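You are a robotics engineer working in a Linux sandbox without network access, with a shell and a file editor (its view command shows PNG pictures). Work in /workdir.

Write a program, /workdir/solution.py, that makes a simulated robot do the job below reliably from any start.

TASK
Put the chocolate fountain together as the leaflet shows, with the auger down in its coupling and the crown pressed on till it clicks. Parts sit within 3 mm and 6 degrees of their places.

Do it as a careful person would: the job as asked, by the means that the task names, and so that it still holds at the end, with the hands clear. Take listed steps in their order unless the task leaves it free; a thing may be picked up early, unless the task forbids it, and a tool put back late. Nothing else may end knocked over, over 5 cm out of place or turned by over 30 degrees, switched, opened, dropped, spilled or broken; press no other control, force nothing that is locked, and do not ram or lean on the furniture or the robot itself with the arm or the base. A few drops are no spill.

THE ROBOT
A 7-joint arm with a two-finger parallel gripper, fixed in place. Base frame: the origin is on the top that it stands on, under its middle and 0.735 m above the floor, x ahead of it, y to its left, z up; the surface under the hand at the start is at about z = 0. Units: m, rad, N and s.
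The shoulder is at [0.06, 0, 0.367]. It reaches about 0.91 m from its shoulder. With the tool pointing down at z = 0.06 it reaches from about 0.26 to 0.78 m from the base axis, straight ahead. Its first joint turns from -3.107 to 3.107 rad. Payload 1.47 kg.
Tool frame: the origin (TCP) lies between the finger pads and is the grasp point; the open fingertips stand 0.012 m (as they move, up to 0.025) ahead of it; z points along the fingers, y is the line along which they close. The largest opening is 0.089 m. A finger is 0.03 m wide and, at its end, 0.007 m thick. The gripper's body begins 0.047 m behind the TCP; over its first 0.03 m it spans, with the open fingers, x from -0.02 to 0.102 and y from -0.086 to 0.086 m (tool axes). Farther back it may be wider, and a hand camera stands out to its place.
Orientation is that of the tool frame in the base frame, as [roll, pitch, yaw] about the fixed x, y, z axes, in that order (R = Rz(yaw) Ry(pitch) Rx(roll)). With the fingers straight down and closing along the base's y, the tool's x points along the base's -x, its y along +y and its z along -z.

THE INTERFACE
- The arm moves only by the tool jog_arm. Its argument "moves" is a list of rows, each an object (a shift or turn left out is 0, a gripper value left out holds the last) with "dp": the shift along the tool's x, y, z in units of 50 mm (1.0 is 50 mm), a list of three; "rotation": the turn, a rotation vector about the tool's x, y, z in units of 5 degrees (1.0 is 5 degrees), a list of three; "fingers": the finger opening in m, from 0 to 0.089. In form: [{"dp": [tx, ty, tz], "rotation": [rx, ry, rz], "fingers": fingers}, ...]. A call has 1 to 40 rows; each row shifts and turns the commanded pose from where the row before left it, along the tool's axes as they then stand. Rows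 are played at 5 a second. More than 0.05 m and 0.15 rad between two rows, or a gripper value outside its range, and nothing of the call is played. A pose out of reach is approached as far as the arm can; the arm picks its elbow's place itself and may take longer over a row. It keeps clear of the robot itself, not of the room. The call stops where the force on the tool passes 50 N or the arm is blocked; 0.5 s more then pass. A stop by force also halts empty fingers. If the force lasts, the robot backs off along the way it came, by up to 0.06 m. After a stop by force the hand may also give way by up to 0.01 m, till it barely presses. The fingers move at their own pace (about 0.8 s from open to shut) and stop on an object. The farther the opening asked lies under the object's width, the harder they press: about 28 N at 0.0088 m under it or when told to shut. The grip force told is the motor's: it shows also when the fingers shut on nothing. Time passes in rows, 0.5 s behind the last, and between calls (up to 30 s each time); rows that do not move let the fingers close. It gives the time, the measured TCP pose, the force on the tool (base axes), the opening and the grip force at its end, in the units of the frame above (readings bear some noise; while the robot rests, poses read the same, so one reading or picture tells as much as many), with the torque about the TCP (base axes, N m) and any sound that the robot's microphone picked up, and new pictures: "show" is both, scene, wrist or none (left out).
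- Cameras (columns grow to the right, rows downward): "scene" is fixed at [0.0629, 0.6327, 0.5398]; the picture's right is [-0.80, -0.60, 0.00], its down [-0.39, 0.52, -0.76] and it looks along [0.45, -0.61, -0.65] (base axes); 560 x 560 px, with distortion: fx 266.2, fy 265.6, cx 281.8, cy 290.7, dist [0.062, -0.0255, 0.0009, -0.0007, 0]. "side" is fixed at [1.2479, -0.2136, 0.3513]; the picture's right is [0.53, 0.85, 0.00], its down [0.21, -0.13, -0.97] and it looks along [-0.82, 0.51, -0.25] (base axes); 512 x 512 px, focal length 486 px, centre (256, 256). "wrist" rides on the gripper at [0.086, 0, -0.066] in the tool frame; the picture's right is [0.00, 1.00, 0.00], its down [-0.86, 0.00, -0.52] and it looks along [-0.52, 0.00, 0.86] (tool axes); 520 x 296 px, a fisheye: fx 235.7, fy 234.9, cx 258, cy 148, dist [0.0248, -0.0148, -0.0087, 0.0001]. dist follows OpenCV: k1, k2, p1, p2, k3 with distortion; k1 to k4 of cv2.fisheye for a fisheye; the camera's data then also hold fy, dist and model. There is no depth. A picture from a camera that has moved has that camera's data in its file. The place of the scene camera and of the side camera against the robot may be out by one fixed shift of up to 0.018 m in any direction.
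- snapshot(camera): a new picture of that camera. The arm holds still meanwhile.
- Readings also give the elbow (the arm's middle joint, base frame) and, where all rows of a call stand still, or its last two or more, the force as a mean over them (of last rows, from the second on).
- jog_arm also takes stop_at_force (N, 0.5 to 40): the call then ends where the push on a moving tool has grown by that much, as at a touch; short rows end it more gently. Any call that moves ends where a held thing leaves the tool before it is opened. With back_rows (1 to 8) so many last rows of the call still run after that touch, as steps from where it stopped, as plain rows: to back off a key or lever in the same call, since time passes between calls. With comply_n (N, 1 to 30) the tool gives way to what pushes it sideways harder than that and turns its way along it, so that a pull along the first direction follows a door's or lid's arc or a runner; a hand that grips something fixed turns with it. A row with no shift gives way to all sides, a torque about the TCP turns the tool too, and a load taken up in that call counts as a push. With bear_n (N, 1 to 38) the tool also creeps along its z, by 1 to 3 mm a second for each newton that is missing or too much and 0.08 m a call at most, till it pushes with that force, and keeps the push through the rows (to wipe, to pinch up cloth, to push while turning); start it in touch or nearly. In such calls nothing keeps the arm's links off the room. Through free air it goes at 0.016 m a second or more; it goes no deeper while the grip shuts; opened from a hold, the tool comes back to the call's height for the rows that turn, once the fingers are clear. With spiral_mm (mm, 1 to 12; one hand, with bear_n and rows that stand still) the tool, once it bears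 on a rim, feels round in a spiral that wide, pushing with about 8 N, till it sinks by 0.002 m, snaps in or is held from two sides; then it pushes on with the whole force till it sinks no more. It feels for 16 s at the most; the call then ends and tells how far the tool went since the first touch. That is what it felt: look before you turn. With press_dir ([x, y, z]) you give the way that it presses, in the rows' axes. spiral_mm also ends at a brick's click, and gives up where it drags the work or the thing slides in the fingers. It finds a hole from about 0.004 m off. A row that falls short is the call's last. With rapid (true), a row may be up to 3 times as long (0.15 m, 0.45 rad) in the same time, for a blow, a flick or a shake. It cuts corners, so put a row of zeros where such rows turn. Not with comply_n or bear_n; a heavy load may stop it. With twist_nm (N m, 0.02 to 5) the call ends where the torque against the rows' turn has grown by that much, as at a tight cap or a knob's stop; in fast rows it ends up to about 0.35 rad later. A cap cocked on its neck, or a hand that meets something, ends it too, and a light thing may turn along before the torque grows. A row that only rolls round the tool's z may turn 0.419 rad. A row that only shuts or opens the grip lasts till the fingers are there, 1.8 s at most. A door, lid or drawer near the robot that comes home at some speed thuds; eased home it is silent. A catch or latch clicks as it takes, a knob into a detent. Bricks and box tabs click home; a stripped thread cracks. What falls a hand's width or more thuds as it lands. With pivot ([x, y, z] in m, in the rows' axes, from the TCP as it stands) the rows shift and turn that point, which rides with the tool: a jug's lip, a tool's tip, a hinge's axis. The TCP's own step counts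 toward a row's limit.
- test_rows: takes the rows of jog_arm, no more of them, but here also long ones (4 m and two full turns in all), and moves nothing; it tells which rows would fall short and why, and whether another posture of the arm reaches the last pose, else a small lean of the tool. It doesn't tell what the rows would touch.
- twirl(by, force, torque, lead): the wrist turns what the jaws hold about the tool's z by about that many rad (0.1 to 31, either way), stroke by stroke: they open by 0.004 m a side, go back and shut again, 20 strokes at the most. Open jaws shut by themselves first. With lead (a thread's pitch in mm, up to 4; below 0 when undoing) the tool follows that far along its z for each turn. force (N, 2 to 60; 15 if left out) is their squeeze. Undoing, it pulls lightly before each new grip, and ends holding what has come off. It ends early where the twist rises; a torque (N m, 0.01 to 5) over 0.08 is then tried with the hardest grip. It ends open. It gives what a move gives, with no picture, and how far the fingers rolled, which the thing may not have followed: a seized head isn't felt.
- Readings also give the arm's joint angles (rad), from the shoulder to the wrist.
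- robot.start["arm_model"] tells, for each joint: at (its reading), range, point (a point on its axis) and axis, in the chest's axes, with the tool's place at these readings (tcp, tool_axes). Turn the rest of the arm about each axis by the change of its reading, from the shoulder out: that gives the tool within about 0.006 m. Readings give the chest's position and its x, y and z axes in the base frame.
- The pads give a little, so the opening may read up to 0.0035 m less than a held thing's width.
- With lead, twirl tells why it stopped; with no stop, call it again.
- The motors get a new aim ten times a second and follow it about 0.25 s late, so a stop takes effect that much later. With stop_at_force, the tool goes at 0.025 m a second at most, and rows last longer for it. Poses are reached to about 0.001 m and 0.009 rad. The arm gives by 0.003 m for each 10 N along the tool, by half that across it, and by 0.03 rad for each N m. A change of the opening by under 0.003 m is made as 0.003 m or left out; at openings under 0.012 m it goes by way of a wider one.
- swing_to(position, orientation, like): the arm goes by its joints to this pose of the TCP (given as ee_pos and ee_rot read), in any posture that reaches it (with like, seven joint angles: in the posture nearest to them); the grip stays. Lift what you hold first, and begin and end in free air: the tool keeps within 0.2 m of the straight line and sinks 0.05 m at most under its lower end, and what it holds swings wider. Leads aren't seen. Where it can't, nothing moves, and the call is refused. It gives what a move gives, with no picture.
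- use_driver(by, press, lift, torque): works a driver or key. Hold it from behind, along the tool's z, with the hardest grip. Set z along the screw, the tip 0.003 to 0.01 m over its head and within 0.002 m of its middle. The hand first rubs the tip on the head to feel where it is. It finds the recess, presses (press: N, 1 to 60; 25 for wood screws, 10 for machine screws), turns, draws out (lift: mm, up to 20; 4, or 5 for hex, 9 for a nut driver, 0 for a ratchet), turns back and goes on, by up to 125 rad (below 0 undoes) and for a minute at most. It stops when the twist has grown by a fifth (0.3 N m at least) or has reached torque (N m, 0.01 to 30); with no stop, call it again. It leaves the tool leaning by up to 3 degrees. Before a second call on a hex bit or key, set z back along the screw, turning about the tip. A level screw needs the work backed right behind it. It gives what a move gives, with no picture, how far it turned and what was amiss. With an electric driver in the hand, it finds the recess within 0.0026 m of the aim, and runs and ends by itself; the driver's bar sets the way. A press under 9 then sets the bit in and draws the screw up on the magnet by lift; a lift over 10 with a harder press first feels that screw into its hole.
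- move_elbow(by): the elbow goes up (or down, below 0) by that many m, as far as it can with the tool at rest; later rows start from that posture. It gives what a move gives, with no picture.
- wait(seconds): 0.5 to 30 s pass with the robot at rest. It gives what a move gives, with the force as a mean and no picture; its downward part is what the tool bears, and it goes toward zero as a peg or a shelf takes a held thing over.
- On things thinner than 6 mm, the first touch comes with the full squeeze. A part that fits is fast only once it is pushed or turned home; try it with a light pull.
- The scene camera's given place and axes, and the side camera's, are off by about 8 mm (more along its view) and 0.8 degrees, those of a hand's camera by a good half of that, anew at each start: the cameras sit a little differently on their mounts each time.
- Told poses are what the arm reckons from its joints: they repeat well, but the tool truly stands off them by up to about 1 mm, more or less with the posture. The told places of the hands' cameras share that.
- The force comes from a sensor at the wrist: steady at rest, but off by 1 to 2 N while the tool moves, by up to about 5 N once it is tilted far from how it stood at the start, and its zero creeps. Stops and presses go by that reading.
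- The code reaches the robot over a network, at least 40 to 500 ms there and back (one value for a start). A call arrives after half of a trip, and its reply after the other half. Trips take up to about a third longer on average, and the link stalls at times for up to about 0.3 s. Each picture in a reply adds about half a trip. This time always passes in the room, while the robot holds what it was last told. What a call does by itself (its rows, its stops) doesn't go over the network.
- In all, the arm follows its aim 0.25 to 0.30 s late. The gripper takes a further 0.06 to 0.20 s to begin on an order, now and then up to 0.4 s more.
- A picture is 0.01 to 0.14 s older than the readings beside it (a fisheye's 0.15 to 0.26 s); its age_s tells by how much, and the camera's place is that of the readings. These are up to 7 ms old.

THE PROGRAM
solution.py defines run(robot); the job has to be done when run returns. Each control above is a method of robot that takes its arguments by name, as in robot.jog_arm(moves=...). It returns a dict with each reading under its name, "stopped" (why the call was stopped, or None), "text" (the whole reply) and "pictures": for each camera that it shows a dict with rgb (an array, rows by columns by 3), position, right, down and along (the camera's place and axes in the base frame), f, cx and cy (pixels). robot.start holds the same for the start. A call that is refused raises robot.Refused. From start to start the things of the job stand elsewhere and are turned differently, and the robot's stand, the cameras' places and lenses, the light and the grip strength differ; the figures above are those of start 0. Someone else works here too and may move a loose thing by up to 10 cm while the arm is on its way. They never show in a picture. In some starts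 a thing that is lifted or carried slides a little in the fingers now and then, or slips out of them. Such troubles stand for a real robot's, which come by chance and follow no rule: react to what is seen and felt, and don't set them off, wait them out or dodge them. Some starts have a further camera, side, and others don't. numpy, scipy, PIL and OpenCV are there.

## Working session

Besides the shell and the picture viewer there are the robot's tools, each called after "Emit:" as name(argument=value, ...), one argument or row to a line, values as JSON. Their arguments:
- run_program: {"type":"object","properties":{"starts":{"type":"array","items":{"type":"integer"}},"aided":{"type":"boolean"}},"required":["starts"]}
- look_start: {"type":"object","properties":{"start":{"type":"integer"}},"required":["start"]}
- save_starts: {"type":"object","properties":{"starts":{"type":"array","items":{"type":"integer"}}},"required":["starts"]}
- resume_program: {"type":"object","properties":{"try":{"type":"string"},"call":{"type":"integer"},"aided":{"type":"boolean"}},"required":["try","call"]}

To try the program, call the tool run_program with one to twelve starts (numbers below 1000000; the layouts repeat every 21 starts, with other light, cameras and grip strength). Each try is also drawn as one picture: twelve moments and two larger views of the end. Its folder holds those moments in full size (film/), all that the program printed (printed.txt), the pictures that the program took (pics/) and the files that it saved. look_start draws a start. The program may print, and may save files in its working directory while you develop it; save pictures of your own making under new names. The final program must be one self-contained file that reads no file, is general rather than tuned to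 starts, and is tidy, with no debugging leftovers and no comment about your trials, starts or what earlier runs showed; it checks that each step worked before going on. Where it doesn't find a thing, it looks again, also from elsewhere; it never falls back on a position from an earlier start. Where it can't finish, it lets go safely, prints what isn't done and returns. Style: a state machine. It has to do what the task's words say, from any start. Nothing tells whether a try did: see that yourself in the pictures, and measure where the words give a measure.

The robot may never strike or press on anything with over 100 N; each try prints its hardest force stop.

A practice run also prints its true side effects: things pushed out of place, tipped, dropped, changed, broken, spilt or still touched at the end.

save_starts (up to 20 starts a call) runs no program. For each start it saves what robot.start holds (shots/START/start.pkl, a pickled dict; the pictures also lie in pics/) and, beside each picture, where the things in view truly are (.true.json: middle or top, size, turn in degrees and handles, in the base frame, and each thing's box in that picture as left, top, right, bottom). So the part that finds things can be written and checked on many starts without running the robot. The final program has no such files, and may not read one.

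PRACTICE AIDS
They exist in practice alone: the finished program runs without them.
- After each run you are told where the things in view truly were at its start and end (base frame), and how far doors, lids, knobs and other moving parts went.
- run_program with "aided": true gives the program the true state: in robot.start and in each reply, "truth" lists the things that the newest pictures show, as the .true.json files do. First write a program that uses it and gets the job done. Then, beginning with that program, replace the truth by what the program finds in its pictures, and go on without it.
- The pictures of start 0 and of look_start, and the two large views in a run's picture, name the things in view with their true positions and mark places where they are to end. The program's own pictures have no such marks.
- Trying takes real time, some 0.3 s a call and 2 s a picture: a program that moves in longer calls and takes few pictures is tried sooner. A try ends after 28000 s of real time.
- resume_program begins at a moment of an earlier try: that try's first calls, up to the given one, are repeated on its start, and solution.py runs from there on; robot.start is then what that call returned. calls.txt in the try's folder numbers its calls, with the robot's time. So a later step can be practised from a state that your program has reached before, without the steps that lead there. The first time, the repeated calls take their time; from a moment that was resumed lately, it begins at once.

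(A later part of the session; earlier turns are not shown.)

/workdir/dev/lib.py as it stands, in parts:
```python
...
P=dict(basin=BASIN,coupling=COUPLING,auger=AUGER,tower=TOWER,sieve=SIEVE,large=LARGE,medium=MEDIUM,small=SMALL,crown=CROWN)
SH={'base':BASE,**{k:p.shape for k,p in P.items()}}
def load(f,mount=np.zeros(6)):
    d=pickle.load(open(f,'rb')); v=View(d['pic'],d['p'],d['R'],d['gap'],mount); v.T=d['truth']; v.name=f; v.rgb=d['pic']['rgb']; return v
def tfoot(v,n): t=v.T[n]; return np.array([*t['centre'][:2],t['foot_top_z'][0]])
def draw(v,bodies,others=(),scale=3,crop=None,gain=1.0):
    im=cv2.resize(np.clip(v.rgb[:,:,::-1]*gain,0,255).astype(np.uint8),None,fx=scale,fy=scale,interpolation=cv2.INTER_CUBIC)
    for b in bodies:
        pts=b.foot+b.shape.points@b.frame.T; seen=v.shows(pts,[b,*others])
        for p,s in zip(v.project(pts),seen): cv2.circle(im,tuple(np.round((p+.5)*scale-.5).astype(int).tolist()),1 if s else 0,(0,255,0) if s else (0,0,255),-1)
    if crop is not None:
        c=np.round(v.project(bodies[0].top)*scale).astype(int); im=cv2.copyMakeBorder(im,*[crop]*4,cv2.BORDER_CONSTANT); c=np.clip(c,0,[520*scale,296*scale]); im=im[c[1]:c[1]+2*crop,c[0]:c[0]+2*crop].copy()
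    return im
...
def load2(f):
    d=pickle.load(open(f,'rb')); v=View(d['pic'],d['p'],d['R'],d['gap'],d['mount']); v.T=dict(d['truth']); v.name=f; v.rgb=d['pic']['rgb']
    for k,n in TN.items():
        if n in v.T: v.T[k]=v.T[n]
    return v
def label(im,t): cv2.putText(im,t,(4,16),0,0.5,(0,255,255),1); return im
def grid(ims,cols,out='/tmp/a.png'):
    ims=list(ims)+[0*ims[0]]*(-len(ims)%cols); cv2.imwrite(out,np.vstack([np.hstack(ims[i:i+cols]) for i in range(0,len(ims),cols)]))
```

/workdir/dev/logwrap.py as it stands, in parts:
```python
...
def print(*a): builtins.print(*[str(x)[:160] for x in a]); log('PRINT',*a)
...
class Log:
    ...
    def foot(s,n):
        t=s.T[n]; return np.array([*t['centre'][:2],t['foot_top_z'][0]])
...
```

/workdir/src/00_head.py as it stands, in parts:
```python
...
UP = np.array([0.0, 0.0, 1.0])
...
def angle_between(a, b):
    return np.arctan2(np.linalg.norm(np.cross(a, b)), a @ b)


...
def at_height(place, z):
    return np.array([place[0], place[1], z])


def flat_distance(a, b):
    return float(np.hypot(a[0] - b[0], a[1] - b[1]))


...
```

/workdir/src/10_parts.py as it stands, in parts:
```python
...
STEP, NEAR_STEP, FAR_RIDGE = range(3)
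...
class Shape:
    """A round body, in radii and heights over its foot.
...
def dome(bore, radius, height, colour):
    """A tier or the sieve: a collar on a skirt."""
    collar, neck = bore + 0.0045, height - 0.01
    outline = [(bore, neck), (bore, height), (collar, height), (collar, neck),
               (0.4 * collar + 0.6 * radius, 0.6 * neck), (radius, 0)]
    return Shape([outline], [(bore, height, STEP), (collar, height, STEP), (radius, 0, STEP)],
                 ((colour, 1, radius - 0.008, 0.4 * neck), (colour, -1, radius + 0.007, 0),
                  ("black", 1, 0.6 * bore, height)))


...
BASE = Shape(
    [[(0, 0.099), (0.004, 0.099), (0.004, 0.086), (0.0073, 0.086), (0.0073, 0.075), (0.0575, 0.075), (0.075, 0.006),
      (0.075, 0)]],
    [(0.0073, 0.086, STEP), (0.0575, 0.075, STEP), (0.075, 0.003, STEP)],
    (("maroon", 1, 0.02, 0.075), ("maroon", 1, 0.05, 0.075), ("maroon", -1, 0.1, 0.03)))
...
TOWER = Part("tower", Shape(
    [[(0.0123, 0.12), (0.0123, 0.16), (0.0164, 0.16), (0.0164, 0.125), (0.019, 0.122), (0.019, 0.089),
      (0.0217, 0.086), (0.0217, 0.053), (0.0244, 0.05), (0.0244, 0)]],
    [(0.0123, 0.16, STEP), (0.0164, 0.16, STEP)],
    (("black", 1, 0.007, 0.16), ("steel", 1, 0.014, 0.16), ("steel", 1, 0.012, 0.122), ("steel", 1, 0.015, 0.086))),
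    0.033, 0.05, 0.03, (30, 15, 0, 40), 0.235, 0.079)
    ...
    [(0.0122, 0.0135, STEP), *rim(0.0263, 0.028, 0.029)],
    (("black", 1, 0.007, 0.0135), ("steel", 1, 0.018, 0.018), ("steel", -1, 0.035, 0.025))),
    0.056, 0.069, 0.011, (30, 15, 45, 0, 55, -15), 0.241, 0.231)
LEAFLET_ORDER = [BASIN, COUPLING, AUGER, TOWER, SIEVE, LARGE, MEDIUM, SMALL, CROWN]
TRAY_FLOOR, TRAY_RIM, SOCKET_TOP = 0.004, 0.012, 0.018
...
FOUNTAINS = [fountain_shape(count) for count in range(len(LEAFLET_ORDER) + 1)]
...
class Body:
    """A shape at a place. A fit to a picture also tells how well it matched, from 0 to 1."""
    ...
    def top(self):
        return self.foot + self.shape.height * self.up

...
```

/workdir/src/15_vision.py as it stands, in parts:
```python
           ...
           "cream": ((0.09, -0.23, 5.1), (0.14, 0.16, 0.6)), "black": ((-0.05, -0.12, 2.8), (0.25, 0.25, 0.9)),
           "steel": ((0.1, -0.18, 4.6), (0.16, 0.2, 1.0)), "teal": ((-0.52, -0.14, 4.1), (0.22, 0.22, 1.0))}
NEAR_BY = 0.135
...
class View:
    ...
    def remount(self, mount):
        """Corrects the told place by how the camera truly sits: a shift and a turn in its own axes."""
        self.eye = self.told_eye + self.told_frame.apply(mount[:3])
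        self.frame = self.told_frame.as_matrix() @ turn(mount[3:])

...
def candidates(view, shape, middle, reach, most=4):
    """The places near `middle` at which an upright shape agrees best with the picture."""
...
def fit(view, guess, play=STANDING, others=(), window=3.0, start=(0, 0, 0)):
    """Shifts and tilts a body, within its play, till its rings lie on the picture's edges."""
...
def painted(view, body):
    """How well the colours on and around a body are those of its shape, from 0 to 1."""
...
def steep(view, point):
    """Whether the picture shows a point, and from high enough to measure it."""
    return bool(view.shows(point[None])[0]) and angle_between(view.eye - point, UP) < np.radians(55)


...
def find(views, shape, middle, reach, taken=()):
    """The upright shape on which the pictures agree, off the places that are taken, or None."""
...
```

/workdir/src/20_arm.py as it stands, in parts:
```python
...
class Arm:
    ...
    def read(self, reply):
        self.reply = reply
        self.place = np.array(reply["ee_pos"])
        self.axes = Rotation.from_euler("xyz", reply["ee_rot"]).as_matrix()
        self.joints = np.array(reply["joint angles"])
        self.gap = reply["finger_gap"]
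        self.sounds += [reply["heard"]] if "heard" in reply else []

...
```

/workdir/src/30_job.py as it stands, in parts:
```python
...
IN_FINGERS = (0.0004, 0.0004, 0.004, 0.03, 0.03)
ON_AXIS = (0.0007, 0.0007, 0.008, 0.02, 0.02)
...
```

```bash
cd /workdir && python - <<'E'
import re
p='src/10_parts.py'; s=open(p).read()
s=s.replace('''("black", 1, 0.6 * bore, height)))''','''("dark", 1, 0.6 * bore, height)))''')
s=s.replace('''    (("black", 1, 0.007, 0.16), ("steel", 1, 0.014, 0.16), ("steel", 1, 0.012, 0.122), ("steel", 1, 0.015, 0.086))),''','''    (("dark", 1, 0.007, 0.16), ("steel", 1, 0.014, 0.16))),''')
s=s.replace('''(("black", 1, 0.007, 0.0135), ("steel"''','''(("dark", 1, 0.007, 0.0135), ("steel"''')
open(p,'w').write(s)
p='src/15_vision.py'; s=open(p).read()
s=s.replace('''"teal": ((-0.52, -0.14, 4.1), (0.22, 0.22, 1.0))}''','''"teal": ((-0.52, -0.14, 4.1), (0.22, 0.22, 1.0)),
           "dark": ((-0.12, -0.08, 2.3), (0.4, 0.3, 1.0))}''')
open(p,'w').write(s)
E
cat > dev/sv.py <<'E'
"""replay surveys"""
exec(open('/workdir/dev/lib.py').read())
import os
for d in sorted(sum([glob.glob(f'runs/{p}') for p in sys.argv[1:]],[])):
    fs=sorted(glob.glob(d+'/*survey*.pkl'))
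    if not fs: continue
    last=load2(sorted(glob.glob(d+'/*.pkl'))[-1]); first=load2(fs[-1]); T={}
    for f in fs[::-1]+[sorted(glob.glob(d+'/*.pkl'))[-1]]:
        for k,t in load2(f).T.items(): T.setdefault(k,t)
    mount=pickle.load(open(sorted(glob.glob(d+'/*.pkl'))[-1],'rb'))['mount']
    views=[load2(f) for f in fs]
    n=next(i for i,v in enumerate(views) if v.eye[2]<0.42)+2
    views=views[:n]
    for v in views: v.remount(mount)
    axis=at_height(T['base']['centre'],0); loose={}; out=[]; t0=time.process_time()
    for part in sorted(LEAFLET_ORDER,key=lambda p:-p.shape.radius):
        k=[a for a,b in P.items() if b is part][0]
        b=find(views[1:],part.shape,axis+TRAY_FLOOR*UP,0.5,[Body(FOUNTAINS[0],axis),*loose.values()])
        if b: loose[k]=b; e=flat_distance(b.foot,T[k]['centre'])*1000; out.append(f'{k[:3]} {b.match:.2f}'+(f' !!{e:.0f}' if e>4 else ''))
        else: out.append(k.upper()+' --')
    print(d[5:],n,' '.join(out),'%.0fs'%(time.process_time()-t0),flush=True)
E
export OMP_NUM_THREADS=1; (python dev/sv.py '013_*' '014_*' 015_start1 > /tmp/s1.txt & python dev/sv.py '015_start1?' '015_start[489]' > /tmp/s2.txt; wait); cat /tmp/s1.txt /tmp/s2.txt
```

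```text
013_start0 4 bas 0.67 lar 0.55 med 0.53 sie 0.62 sma 0.53 cro 0.72 TOWER -- aug 0.60 cou 0.70 12s
013_start5 4 bas 0.63 lar 0.57 med 0.56 sie 0.58 sma 0.53 cro 0.70 tow 0.59 aug 0.54 cou 0.61 12s
014_start1 5 bas 0.56 lar 0.54 med 0.45 sie 0.56 sma 0.46 cro 0.71 tow 0.59 aug 0.61 cou 0.60 14s
014_start18 4 bas 0.53 lar 0.61 med 0.61 sie 0.54 sma 0.55 cro 0.70 tow 0.59 aug 0.62 cou 0.32 11s
014_start3 4 bas 0.45 lar 0.48 med 0.40 sie 0.43 sma 0.39 cro 0.58 tow 0.46 aug 0.51 cou 0.58 12s
014_start5 4 bas 0.63 lar 0.56 med 0.55 sie 0.58 sma 0.52 cro 0.67 tow 0.58 aug 0.51 cou 0.63 11s
015_start1 5 bas 0.57 lar 0.55 med 0.47 sie 0.55 sma 0.44 cro 0.71 tow 0.62 aug 0.55 cou 0.61 16s
015_start10 4 bas 0.64 lar 0.58 med 0.52 sie 0.56 sma 0.53 cro 0.71 tow 0.60 aug 0.54 cou 0.57 14s
015_start11 4 bas 0.55 lar 0.51 med 0.45 sie 0.51 sma 0.45 cro 0.68 tow 0.54 aug 0.57 cou 0.55 12s
015_start12 4 bas 0.65 lar 0.53 med 0.57 sie 0.57 sma 0.53 cro 0.69 tow 0.59 aug 0.59 cou 0.61 10s
015_start18 4 bas 0.45 lar 0.59 med 0.61 sie 0.57 sma 0.55 cro 0.70 tow 0.59 aug 0.62 cou 0.33 12s
015_start4 4 bas 0.65 lar 0.56 med 0.57 sie 0.57 sma 0.56 cro 0.72 TOWER -- aug 0.55 cou 0.64 11s
015_start8 4 bas 0.59 lar 0.51 med 0.50 sie 0.54 sma 0.49 cro 0.71 tow 0.56 aug 0.62 cou 0.62 12s
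015_start9 4 bas 0.67 lar 0.56 med 0.59 sie 0.54 sma 0.57 cro 0.67 tow 0.60 aug 0.58 cou 0.65 11s
```

```bash
cd /workdir && cat > dev/v4.py <<'E'
exec(open('/workdir/dev/lib.py').read())
ims=[]
for d in ('runs/013_start0','runs/015_start4'):
    mount=pickle.load(open(sorted(glob.glob(d+'/*.pkl'))[-1],'rb'))['mount']; T={}
    fs=sorted(glob.glob(d+'/*survey*.pkl'))
    for f in fs[::-1]: T.update(load2(f).T)
    for f in fs[1:4]:
        v=load2(f); v.remount(mount); v.T=T; ft=tfoot(v,'tower'); b=fit(v,Body(TOWER.shape,ft))
        c=candidates(v,TOWER.shape,at_height(T['base']['centre'],0.004),0.5,20); r=[i for i,x in enumerate(c) if flat_distance(x,ft)<0.005]
        print(f,steep(v,b.top),round(b.match,2),round(painted(v,b),2),r)
        ims.append(label(draw(v,[b,Body(BASE,tfoot(v,'base'))],scale=1,gain=1.3),f[5:]))
grid(ims,3)
E
python dev/v4.py
```

```text
runs/013_start0/007_survey_basin.pkl True 0.86 1.0 [0]
runs/013_start0/010_survey_basin.pkl False 0.63 0.0 []
runs/013_start0/013_survey_basin.pkl False 0.0 0.0 []
runs/015_start4/007_survey_basin.pkl True 0.78 1.0 [2]
runs/015_start4/010_survey_basin.pkl False 0.54 0.0 []
runs/015_start4/013_survey_basin.pkl False 0.0 0.0 []
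```

View /tmp/a.png

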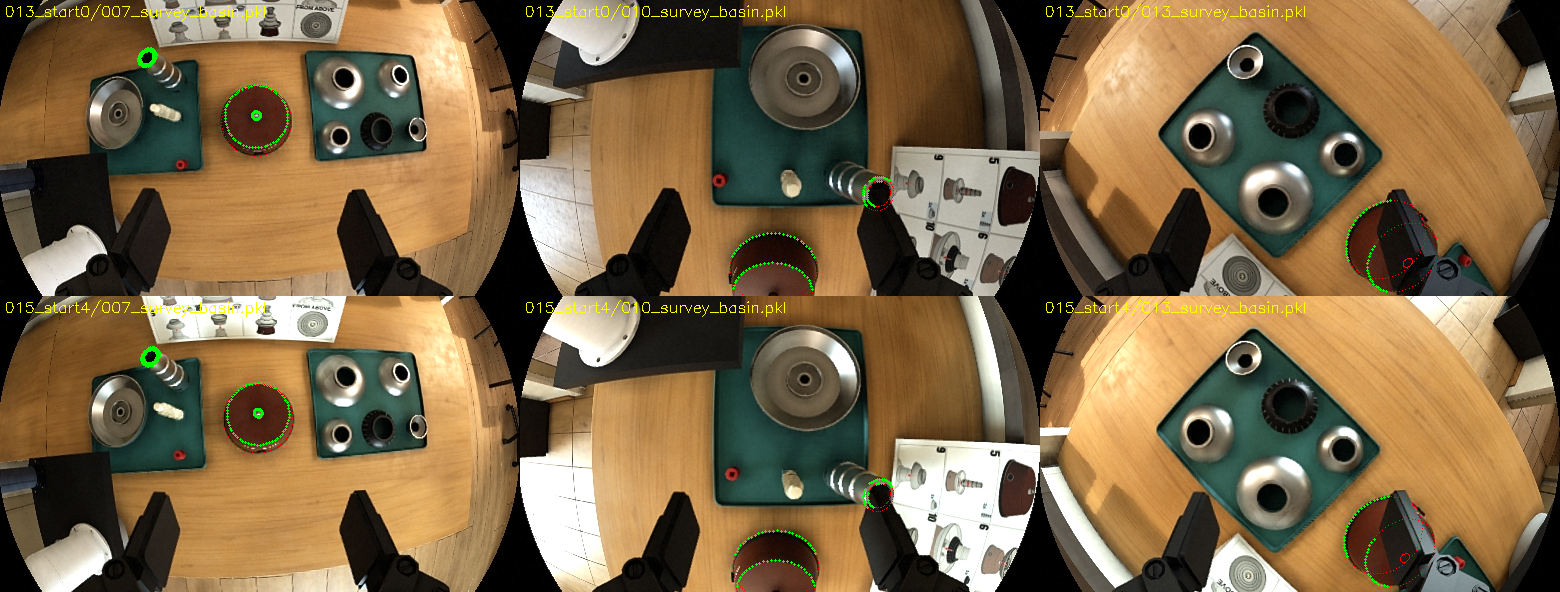

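```bash
cd /workdir && cat > dev/v5.py <<'E'
exec(open('/workdir/dev/lib.py').read())
import collections
R=collections.defaultdict(list); ims=[]
for f in sorted(glob.glob('runs/01[345]_start*/*_lift_*.pkl')+glob.glob('runs/01[345]_start*/*_carry_*.pkl')):
    v=load2(f); k=f.split('_')[-1][:-4]
    if k not in v.T or v.T[k]['tilt']>2: continue
    c=np.array(v.T[k]['centre']); b=Body(SH[k],c-SH[k].height/2*UP)
    if np.linalg.norm(b.top-v.place)>0.06: continue
    b0=fit(v,b,(0.001,0.001,0.0005,1e-6,1e-6))
    fits=[fit(v,b0,IN_FINGERS,window=4,start=-d*UP) for d in (0,0.004,0.008)]
    wrong=[x.match for x in fits if abs(x.top[2]-b0.top[2])>0.0028]
    # pretend that it was 5 mm higher before
    hi=Body(b0.shape,b0.foot+0.005*UP); f2=[fit(v,hi,IN_FINGERS,window=4,start=-d*UP) for d in (0,0.004,0.008)]
    stay=[x.match for x in f2 if abs(x.top[2]-hi.top[2])<0.0028]; right=[x.match for x in f2 if abs(x.top[2]-b0.top[2])<0.002]
    R[k].append((fits[0].match,max(wrong+[0])-fits[0].match,max(right+[0])-max(stay+[0])))
    if k=='sieve' and 'lift' in f and len(ims)<4 and max(wrong+[0])>fits[0].match: ims+=[label(draw(v,[fits[0]],scale=2,crop=220,gain=2),f[9:]),draw(v,[max(fits,key=lambda x:x.match)],scale=2,crop=220,gain=2)]
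for k,v in R.items():
    v=np.array(v); print(f'{k:9s}',len(v),'match',np.percentile(v[:,0],[0,10,50]),'wrong-right',np.percentile(v[:,1],[50,90,100]),'slid gain',np.percentile(v[:,2],[0,10,50]))
grid(ims,4)
E
OMP_NUM_THREADS=1 python dev/v5.py
```

```text
basin     35 match [0.41 0.67 0.75] wrong-right [-0.41 -0.31 -0.09] slid gain [0.12 0.14 0.25]
coupling  24 match [0.47 0.61 0.68] wrong-right [-0.44 -0.21 -0.13] slid gain [0.12 0.29 0.66]
auger     21 match [0.4  0.46 0.57] wrong-right [-0.47 -0.15 -0.06] slid gain [-0.04  0.27  0.56]
tower     20 match [0.26 0.29 0.58] wrong-right [-0.31 -0.04  0.04] slid gain [-0.06  0.03  0.26]
sieve     25 match [0.35 0.43 0.51] wrong-right [-0.03  0.02  0.07] slid gain [0.01 0.12 0.49]
large     20 match [0.47 0.52 0.63] wrong-right [-0.61 -0.11 -0.02] slid gain [0.02 0.53 0.64]
medium    20 match [0.5  0.56 0.61] wrong-right [-0.14 -0.05 -0.02] slid gain [0.51 0.55 0.61]
small     19 match [0.45 0.47 0.57] wrong-right [-0.14 -0.04  0.04] slid gain [0.19 0.2  0.55]
crown     21 match [0.47 0.6  0.7 ] wrong-right [-0.2  -0.14  0.05] slid gain [0.1  0.48 0.7 ]
```

View /tmp/a.png

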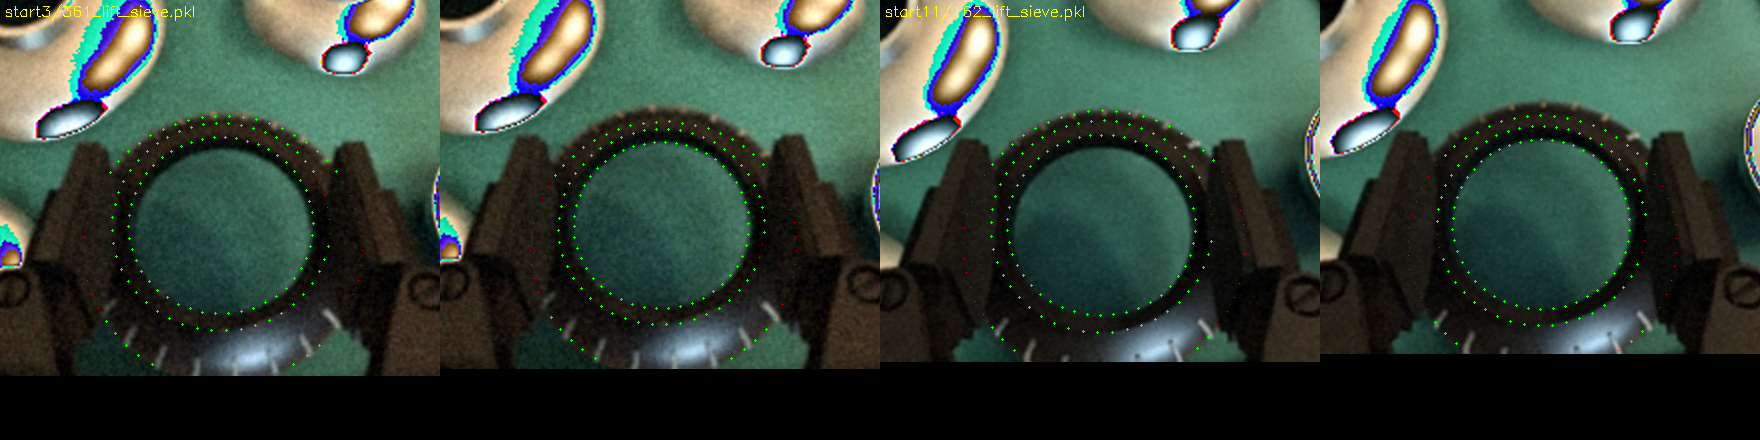

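```bash
cd /workdir && python - <<'E'
p='src/10_parts.py'; s=open(p).read()
s=s.replace('''    return Shape([outline], [(bore, height, STEP), (collar, height, STEP), (radius, 0, STEP)],''','''    return Shape([outline], [(bore, height, STEP), (bore, neck, NEAR_STEP), (collar, height, STEP), (radius, 0, STEP)],''')
open(p,'w').write(s)
E
OMP_NUM_THREADS=1 python dev/v5.py; sed -n '/STATE grasp medium/,/STATE carry medium/p' runs/015_start12/log.txt | cut -c1-200 | sed -n '10,60p'
```

```text
basin     35 match [0.41 0.67 0.75] wrong-right [-0.41 -0.31 -0.09] slid gain [0.12 0.14 0.25]
coupling  24 match [0.47 0.61 0.68] wrong-right [-0.44 -0.21 -0.13] slid gain [0.12 0.29 0.66]
auger     21 match [0.4  0.46 0.57] wrong-right [-0.47 -0.15 -0.06] slid gain [-0.04  0.27  0.56]
tower     20 match [0.26 0.29 0.58] wrong-right [-0.31 -0.04  0.04] slid gain [-0.06  0.03  0.26]
sieve     25 match [0.42 0.45 0.53] wrong-right [-0.06  0.01  0.04] slid gain [0.16 0.23 0.53]
large     20 match [0.34 0.51 0.6 ] wrong-right [-0.4  -0.1   0.07] slid gain [-0.36  0.55  0.6 ]
medium    20 match [0.5  0.56 0.58] wrong-right [-0.15 -0.06 -0.02] slid gain [0.5  0.56 0.59]
small     19 match [0.45 0.46 0.54] wrong-right [-0.16 -0.03  0.04] slid gain [0.15 0.19 0.5 ]
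crown     21 match [0.47 0.6  0.7 ] wrong-right [-0.2  -0.14  0.05] slid gain [0.1  0.48 0.7 ]
  #227 snap
  #228 jog_a  t368.1 p[0.1422, -0.2995, 0.0526] F[-0.3, -0.6, 0.5] g0.0625  
  #229 jog_a  t369.6 p[0.1422, -0.2997, 0.0527] F[0.0, -1.0, 1.0] g0.048  
  #230 wait {'seconds': 0.5} t370.8 p[0.1421, -0.2996, 0.0527] F[-0.3, -0.6, 0.9] g0.048  
  #231 snap
  ERR grasp medium tier axis [-0.3, 1.4] held [-1.3, 0.7, 0.0] tilt 0
STATE lift medium tier t 370.8 # 231 cpu 37
  #232 jog_a  t372.5 p[0.1419, -0.2995, 0.083] F[-0.3, -0.4, 0.2] g0.0363 stopped in row 3: the held thing left the tool; the commande 
  ERR lift medium tier axis [-0.3, 1.4] held [-1.6, 1.8, 30.3] tilt 0
PRINT lift, medium tier: a move was stopped: stopped in row 3: the held thing left the tool; the commanded pose is now the measured one
STATE back_off medium tier t 372.5 # 232 cpu 37
  #233 jog_a  t374.1 p[0.1419, -0.2995, 0.0828] F[-0.2, -0.3, 0.2] g0.0625  
  #234 jog_a  t375.4 p[0.1419, -0.2999, 0.1325] F[-0.3, -0.5, 0.4] g0.0625  
  ERR back_off medium tier axis [-0.3, 1.4]
STATE search medium tier t 375.4 # 234 cpu 37
  #235 jog_a  t376.9 p[0.1419, -0.2999, 0.1322] F[-0.5, -0.3, 0.2] g0.0889  
  #236 swing ([-1.75, -0.1, -0.05, 2.47, 0.47, 1.15, -2.48], 'dq 0.06') t379.1 p[0.0727, -0.324, 0.2295] F[-0.2, -0.1, 0.2] g0.0889  
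  #237 wait {'seconds': 0.5} t380.3 p[0.0726, -0.3241, 0.2292] F[0.0, -0.1, 0.2] g0.0889  
  #238 snap
  #239 swing ([-0.72, -0.33, 0.03, 2.52, -0.49, 1.26, 2.28], 'dq 0.03') t387.0 p[0.2189, -0.2629, 0.2888] F[-0.5, 0.4, -0.3] g0.0889  
  #240 wait {'seconds': 0.5} t388.1 p[0.2189, -0.263, 0.2888] F[-0.6, 0.4, -0.3] g0.0889  
  #241 snap
  ERR search medium tier axis [-0.3, 1.4]
STATE grasp medium tier t 388.1 # 241 cpu 38
  #242 jog_a  t390.9 p[0.2189, -0.263, 0.2888] F[-0.6, 0.3, 0.0] g0.062  
  #243 swing ([-0.24, 0.83, -1.0, 2.15, 0.52, 1.31, 2.52], 'dq 0.01') t394.0 p[0.1467, -0.3008, 0.1009] F[-0.7, 0.3, -0.3] g0.062  
  #245 wait {'seconds': 0.5} t395.5 p[0.1465, -0.3, 0.1009] F[-0.5, 0.1, -0.2] g0.062  
  #246 snap
  #247 jog_a  t396.8 p[0.1457, -0.3001, 0.1008] F[-0.8, 0.2, -0.2] g0.062  
  #248 jog_a {'stop_at_force': 7} t399.4 p[0.1457, -0.3004, 0.0554] F[-0.7, 0.1, 0.3] g0.062  
  #249 wait {'seconds': 0.5} t400.6 p[0.1457, -0.3003, 0.0555] F[-0.8, 0.1, 0.3] g0.062  
  #250 snap
  #251 jog_a  t401.8 p[0.1456, -0.3003, 0.0521] F[-0.8, 0.1, 0.4] g0.062  
  #252 jog_a  t403.4 p[0.1457, -0.3004, 0.0522] F[-0.3, 0.3, 0.3] g0.048  
  #253 wait {'seconds': 0.5} t404.5 p[0.1457, -0.3004, 0.0522] F[-0.3, 0.2, 0.2] g0.048  
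  #254 snap
  ERR grasp medium tier axis [-0.3, 1.4] held [-0.6, -0.4, 0.0] tilt 0
STATE lift medium tier t 404.5 # 254 cpu 39
  #255 jog_a  t406.1 p[0.1462, -0.3011, 0.0834] F[-1.0, 0.1, -0.6] g0.048  
  #256 wait {'seconds': 0.5} t407.4 p[0.1458, -0.3008, 0.0831] F[-1.0, 0.1, -0.5] g0.048  
  #257 snap
  ERR lift medium tier axis [-0.3, 1.4] held [-0.5, -0.8, -0.1] tilt 0
STATE carry medium tier t 407.4 # 257 cpu 39
```

```bash
cd /workdir && sed -n '/STATE lift crown/,/STATE search/p' runs/015_start18/log.txt | cut -c1-220 | head -30; grep -n "STATE seat drive" -A22 runs/015_start12/log.txt | cut -c1-200
```

```text
STATE lift crown t 501.4 # 315 cpu 42
  #316 jog_a  t503.2 p[0.1118, -0.1709, 0.0795] F[0.7, -0.5, -0.7] g0.056  
  #317 wait {'seconds': 0.5} t504.4 p[0.1119, -0.171, 0.0793] F[0.6, -0.2, -0.8] g0.056  
  #318 snap
  ERR lift crown axis [1.3, 0.5] held [0.3, 0.4, -0.4] tilt 0
STATE carry crown t 504.4 # 318 cpu 42
EVENT inhand crown 319 506.7 [-44.4, -38.7, 56.9] tilt 0 [0.125, -0.197, 0.019] gap 0.0436 the held thing left the tool; the commanded pose is now the measured one
  #319 swing ([-1.88, 0.35, 0.56, 2.46, 0.1, 1.07, -2.54], 'dq 0.22') t506.7 p[0.1763, -0.2204, 0.1122] F[0.3, -0.4, -0.8] g0.0436 the held thing left the tool; the commanded pose is now the  
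  ERR carry crown axis [1.3, 0.5] held [47.3, -19.8, 63.7] tilt 0
PRINT carry, crown: a swing was stopped: the held thing left the tool; the commanded pose is now the measured one
STATE back_off crown t 506.7 # 319 cpu 42
  #320 jog_a  t508.3 p[0.1746, -0.2182, 0.1103] F[0.7, -0.3, -0.4] g0.0684  
  #321 jog_a  t509.5 p[0.1747, -0.2188, 0.141] F[0.6, -0.5, -0.6] g0.0684  
  ERR back_off crown axis [1.3, 0.5]
STATE search crown t 509.5 # 321 cpu 42
STATE lift crown t 541.2 # 342 cpu 45
  #343 jog_a  t543.1 p[0.1245, -0.1966, 0.0791] F[0.2, -0.3, -0.7] g0.0548  
  #344 wait {'seconds': 0.5} t544.4 p[0.1244, -0.1964, 0.079] F[0.1, -0.4, -0.8] g0.0548  
  #345 snap
  ERR lift crown axis [1.3, 0.5] held [0.6, 0.8, 0.4] tilt 0
STATE carry crown t 544.4 # 345 cpu 45
  #346 swing ([-0.18, 0.34, -1.02, 2.58, 0.14, 0.89, 2.65], 'dq 0.02') t546.2 p[0.1052, -0.2544, 0.1093] F[-0.1, -0.2, -1.0] g0.0548  
  #347 swing ([-0.16, 0.34, -0.53, 1.98, -0.13, 1.32, 2.45], 'dq 0.02') t548.0 p[0.3474, -0.2919, 0.2211] F[-0.2, -0.6, -0.8] g0.0548  
  #348 swing ([-0.15, 0.34, -0.04, 1.38, -0.38, 1.76, 2.25], 'dq 0.04') t549.7 p[0.5235, -0.1823, 0.4131] F[-0.3, -0.8, -0.8] g0.0548  
  #349 swing ([-0.15, 0.36, -0.05, 1.63, -0.38, 1.5, 2.35], 'dq 0.05') t551.0 p[0.5244, -0.1833, 0.3134] F[0.3, -0.8, -0.3] g0.0548  
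  #351 wait {'seconds': 0.5} t552.5 p[0.5236, -0.1829, 0.3121] F[-0.2, -0.7, -0.6] g0.0548  
  #352 snap
  #353 jog_a  t554.2 p[0.4913, -0.2101, 0.3129] F[-0.1, -0.6, -0.6] g0.054  
  ERR carry crown axis [1.4, 0.4] held [-1.9, -1.0, 0.3] tilt 0
STATE seat crown t 554.2 # 353 cpu 46
102:STATE seat drive coupling t 144.2 # 83 cpu 31
103-  #84 jog_a  t145.3 p[0.4925, -0.2047, 0.142] F[-0.5, 0.5, 0.0] g0.0185  
104-  #85 jog_a  t146.3 p[0.4908, -0.2038, 0.1421] F[-0.3, 0.4, -0.2] g0.0185  
105-  #86 jog_a  t147.2 p[0.4924, -0.2047, 0.1421] F[-0.3, 0.8, -0.4] g0.0185  
106-  #87 jog_a  t148.1 p[0.4913, -0.204, 0.1419] F[-0.7, 0.6, -0.2] g0.0185  
107-  #88 jog_a {'stop_at_force': 4} t149.6 p[0.4919, -0.2041, 0.1366] F[-0.6, 0.8, 0.6] g0.0185 stopped in row 4: the force on the tool changed by as much a 
108-  #89 jog_a {'bear_n': 8, 'spiral_mm': 3} t166.9 p[0.4914, -0.2084, 0.134] F[-2.9, 6.4, 8.1] g0.0185  {'the tool went since the first touch': [-0.0008, -0.0042, -0.0025]}
109-  #90 jog_a {'stop_at_force': 4} t168.1 p[0.4911, -0.2085, 0.1341] F[-0.2, 0.8, 1.0] g0.0185 stopped in row 2: the force on the tool changed by as much a 
110-  #91 jog_a {'bear_n': 8, 'spiral_mm': 3} t182.0 p[0.4912, -0.2084, 0.1246] F[0.6, 0.7, 0.5] g0.0185 stopped in row 5: it sank and bears again, or is held from t {'the tool went since the first to
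111-  #92 jog_a {'stop_at_force': 4} t183.2 p[0.4912, -0.2084, 0.1246] F[0.0, 0.4, 0.2] g0.0185 stopped in row 1: the force on the tool changed by as much a 
112-  #93 jog_a  t184.7 p[0.4912, -0.2084, 0.1245] F[-0.3, 0.3, -0.2] g0.0323  
113-  #94 jog_a  t186.0 p[0.4912, -0.2085, 0.1715] F[-0.6, 0.4, -0.1] g0.0323  
114-  ERR seat drive coupling axis [1.4, 3.6]
115-STATE inspect drive coupling t 186.0 # 94 cpu 31
116-  #95 wait {'seconds': 0.5} t187.2 p[0.4912, -0.2085, 0.1715] F[-0.4, 0.4, 0.0] g0.0323  
117-  #96 snap
118-  ERR inspect drive coupling axis [1.7, 1.2] foot [0.0, 0.0, 87.0] tilt 0
119-STATE grasp auger t 187.2 # 96 cpu 31
120-  #97 jog_a  t189.1 p[0.4912, -0.2085, 0.1715] F[-0.3, 0.3, 0.0] g0.0396  
121-  #98 swing ([-0.19, 0.71, -0.01, 1.44, -0.6, 1.06, 1.86], 'dq 0.01') t190.9 p[0.6608, -0.2284, 0.2058] F[-0.7, 0.2, 0.1] g0.0396  
122-  #100 wait {'seconds': 0.5} t192.3 p[0.6603, -0.2283, 0.206] F[-0.3, 0.2, 0.0] g0.0396  
123-  #101 snap
124-  #102 jog_a  t193.7 p[0.6615, -0.2291, 0.2063] F[-0.2, 0.6, 0.2] g0.0396  
```

```bash
cd /workdir && cat > dev/v6.py <<'E'
exec(open('/workdir/dev/lib.py').read())
import collections
R=collections.defaultdict(list); K=list(P)
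for f in sorted(glob.glob('runs/01[345]_start*/*_inspect_*.pkl')+glob.glob('runs/01[345]_start*/*_see_fountain_crown.pkl')):
    v=load2(f); k=f.split('_')[-1][:-4]; i=K.index(k); ax=at_height(tfoot(v,'base'),0)
    if k in v.T and abs(tfoot(v,k)[2]-P[k].seat)>0.004: continue
    def test(i):
        part=P[K[i]]; whole=fit(v,Body(FOUNTAINS[i+1],ax)); a=at_height(whole.foot,0)
        fits=[fit(v,Body(part.shape,a+z*UP),ON_AXIS,[Body(FOUNTAINS[i],a)],window=4) for z in (part.seat,part.seat+0.012)]
        b=max(fits,key=lambda b:b.match); return b.match,(b.foot[2]-part.seat)*1000,np.degrees(angle_between(b.up,UP)),whole.match,fit(v,Body(FOUNTAINS[i],ax)).match,painted(v,b)
    R[k,'present'].append(test(i))
    if i<8: R[K[i+1],'absent'].append(test(i+1))
for k in K:
  for w in ('present','absent'):
    if R[k,w]:
        v=np.array(R[k,w]); q=[0,50,100]; print(f'{k:9s}{w:8s}',len(v),'match',np.percentile(v[:,0],q),'dz',np.percentile(v[:,1],q).round(1),'tilt',v[:,2].max().round(1),'with-without',np.percentile(v[:,3]-v[:,4],q),'paint',np.percentile(v[:,5],q))
E
OMP_NUM_THREADS=1 python dev/v6.py
```

```text
basin    present  13 match [0.53 0.62 0.7 ] dz [-1.7 -0.3  1.4] tilt 0.5 with-without [0.12 0.19 0.3 ] paint [1. 1. 1.]
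coupling present  12 match [0.75 0.81 0.86] dz [-0.2  0.9  4.3] tilt 0.8 with-without [0.15 0.19 0.42] paint [0.91 1.   1.  ]
coupling absent   13 match [0.32 0.37 0.42] dz [-0.5  7.  13.8] tilt 0.8 with-without [-0.1  0.   0.1] paint [0. 0. 0.]
auger    present  11 match [0.42 0.68 0.74] dz [-1.2 -0.   2.7] tilt 0.1 with-without [0.02 0.06 0.15] paint [0.01 0.16 0.33]
auger    absent   12 match [0.   0.   0.36] dz [-0.3  0.  12.6] tilt 0.1 with-without [-0.5  -0.03  0.06] paint [0. 0. 0.]
tower    present  10 match [0.43 0.6  0.69] dz [-0.5  1.   4.6] tilt 0.2 with-without [-0.07  0.02  0.1 ] paint [0.08 0.13 0.83]
tower    absent   11 match [0.17 0.2  0.31] dz [-4.1  1.  17.4] tilt 0.1 with-without [-0.2  -0.18 -0.15] paint [0.   0.01 0.07]
sieve    present  10 match [0.49 0.59 0.65] dz [-1.  -0.3  1.2] tilt 1.0 with-without [0.01 0.11 0.2 ] paint [0.44 0.7  1.  ]
sieve    absent   10 match [0.18 0.26 0.56] dz [-3.   3.2 11.3] tilt 0.2 with-without [-0.15 -0.1  -0.04] paint [0.01 0.02 0.2 ]
large    present  10 match [0.62 0.71 0.83] dz [-0.9  0.5  3.4] tilt 2.0 with-without [0.05 0.1  0.21] paint [0.01 0.05 0.23]
large    absent   10 match [0.17 0.24 0.28] dz [-1.9 -0.  11.6] tilt 0.9 with-without [-0.26 -0.18 -0.06] paint [0.04 0.06 0.38]
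medium   present  10 match [0.63 0.66 0.73] dz [-0.7  1.2 11. ] tilt 3.6 with-without [-0.03  0.03  0.08] paint [0.16 0.23 0.44]
medium   absent   10 match [0.27 0.32 0.4 ] dz [-6.1 -0.6 14.4] tilt 1.7 with-without [-0.12 -0.07 -0.01] paint [0.07 0.17 0.43]
small    present  10 match [0.48 0.63 0.71] dz [-0.5  0.3  2.3] tilt 1.5 with-without [-0.03  0.02  0.06] paint [0.08 0.52 0.83]
small    absent   10 match [0.34 0.38 0.51] dz [-3.3 -0.7  9.1] tilt 2.4 with-without [-0.12 -0.08 -0.03] paint [0.17 0.47 1.  ]
crown    present  19 match [0.53 0.69 0.82] dz [-2.7 -1.1  1.7] tilt 0.6 with-without [0.09 0.14 0.26] paint [0.15 0.38 1.  ]
crown    absent   10 match [0.28 0.4  0.53] dz [-3.4 -1.1  2.9] tilt 0.7 with-without [-0.17 -0.08  0.06] paint [0.04 0.32 1.  ]
```

```bash
cd /workdir && for s in 1 9 10 11 12 18; do echo == $s; sed -n '/STATE press_crown/,/STATE see_f/p' runs/015_start$s/log.txt | grep -E "bear_n|stop_at|snap'" | cut -c1-130; done
```

```text
== 1
  #328 jog_a {'stop_at_force': 3} t418.2 p[0.2605, -0.4101, 0.273] F[-0.5, 0.4, 0.3] g0.012 stopped in row 8: the force on the too
  #329 jog_a {'bear_n': 10} t420.0 p[0.2615, -0.4118, 0.2726] F[-1.5, 1.3, 9.4] g0.012  
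  #330 jog_a {'bear_n': 18} t421.9 p[0.2623, -0.4132, 0.2723] F[-1.8, 2.9, 17.4] g0.012  
  #331 jog_a {'bear_n': 26} t423.7 p[0.2627, -0.4136, 0.272] F[-2.1, 4.9, 26.9] g0.0125  {'heard': 'snap'}
== 9
  #343 jog_a {'stop_at_force': 3} t461.0 p[0.4956, 0.1994, 0.2741] F[0.1, -0.4, 1.2] g0.012 stopped in row 8: the force on the too
  #344 jog_a {'bear_n': 10} t462.8 p[0.4968, 0.2005, 0.2737] F[-1.0, -0.4, 10.5] g0.012  
  #345 jog_a {'bear_n': 18} t464.7 p[0.4977, 0.2008, 0.2733] F[-2.0, -1.0, 17.1] g0.012  
  #346 jog_a {'bear_n': 26} t466.6 p[0.4989, 0.2011, 0.273] F[-3.2, -1.6, 25.7] g0.012  
  #347 jog_a {'bear_n': 32} t468.5 p[0.4995, 0.2022, 0.2727] F[-4.7, -2.0, 32.4] g0.0127  {'heard': 'snap'}
== 10
  #335 jog_a {'stop_at_force': 3} t510.0 p[0.3977, 0.1725, 0.2729] F[0.0, -0.1, 0.6] g0.0115 stopped in row 8: the force on the to
  #336 jog_a {'bear_n': 10} t512.0 p[0.3989, 0.1729, 0.2724] F[-1.1, -0.5, 9.6] g0.0115  
  #337 jog_a {'bear_n': 18} t514.0 p[0.4002, 0.1735, 0.2715] F[-2.7, -1.1, 17.7] g0.0115  {'heard': 'snap'}
== 11
  #383 jog_a {'stop_at_force': 3} t468.1 p[0.5104, -0.1403, 0.273] F[0.0, 0.1, 1.4] g0.0116 stopped in row 8: the force on the too
  #384 jog_a {'bear_n': 10} t469.9 p[0.512, -0.141, 0.273] F[-1.6, 0.3, 10.6] g0.0116  
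  #385 jog_a {'bear_n': 18} t471.7 p[0.5137, -0.1415, 0.273] F[-3.0, 0.7, 18.0] g0.0116  
  #386 jog_a {'bear_n': 26} t473.5 p[0.5144, -0.1421, 0.2731] F[-3.9, 1.0, 25.2] g0.0119  
  #387 jog_a {'bear_n': 32} t475.3 p[0.5172, -0.144, 0.2698] F[-2.0, -1.5, 32.2] g0.0129  {'heard': 'snap'}
== 12
  #344 jog_a {'stop_at_force': 3} t524.6 p[0.4895, -0.2098, 0.2735] F[0.1, 0.1, 0.7] g0.0117 stopped in row 8: the force on the to
  #345 jog_a {'bear_n': 10} t526.5 p[0.4905, -0.2103, 0.2732] F[-1.8, 1.1, 10.2] g0.0117  
  #346 jog_a {'bear_n': 18} t528.4 p[0.4915, -0.2104, 0.273] F[-3.6, 1.2, 18.1] g0.0117  
  #347 jog_a {'bear_n': 26} t530.3 p[0.4928, -0.2115, 0.2723] F[-5.0, 1.9, 25.5] g0.0121  {'heard': 'snap'}
== 18
  #370 jog_a {'stop_at_force': 3} t576.1 p[0.4904, -0.2098, 0.273] F[0.1, -0.3, 0.8] g0.0116 stopped in row 8: the force on the to
  #371 jog_a {'bear_n': 10} t578.1 p[0.4918, -0.2104, 0.2726] F[-1.7, 0.7, 9.9] g0.0116  
  #372 jog_a {'bear_n': 18} t580.1 p[0.4937, -0.2116, 0.2715] F[-3.0, 1.0, 18.5] g0.012  {'heard': 'snap'}
```

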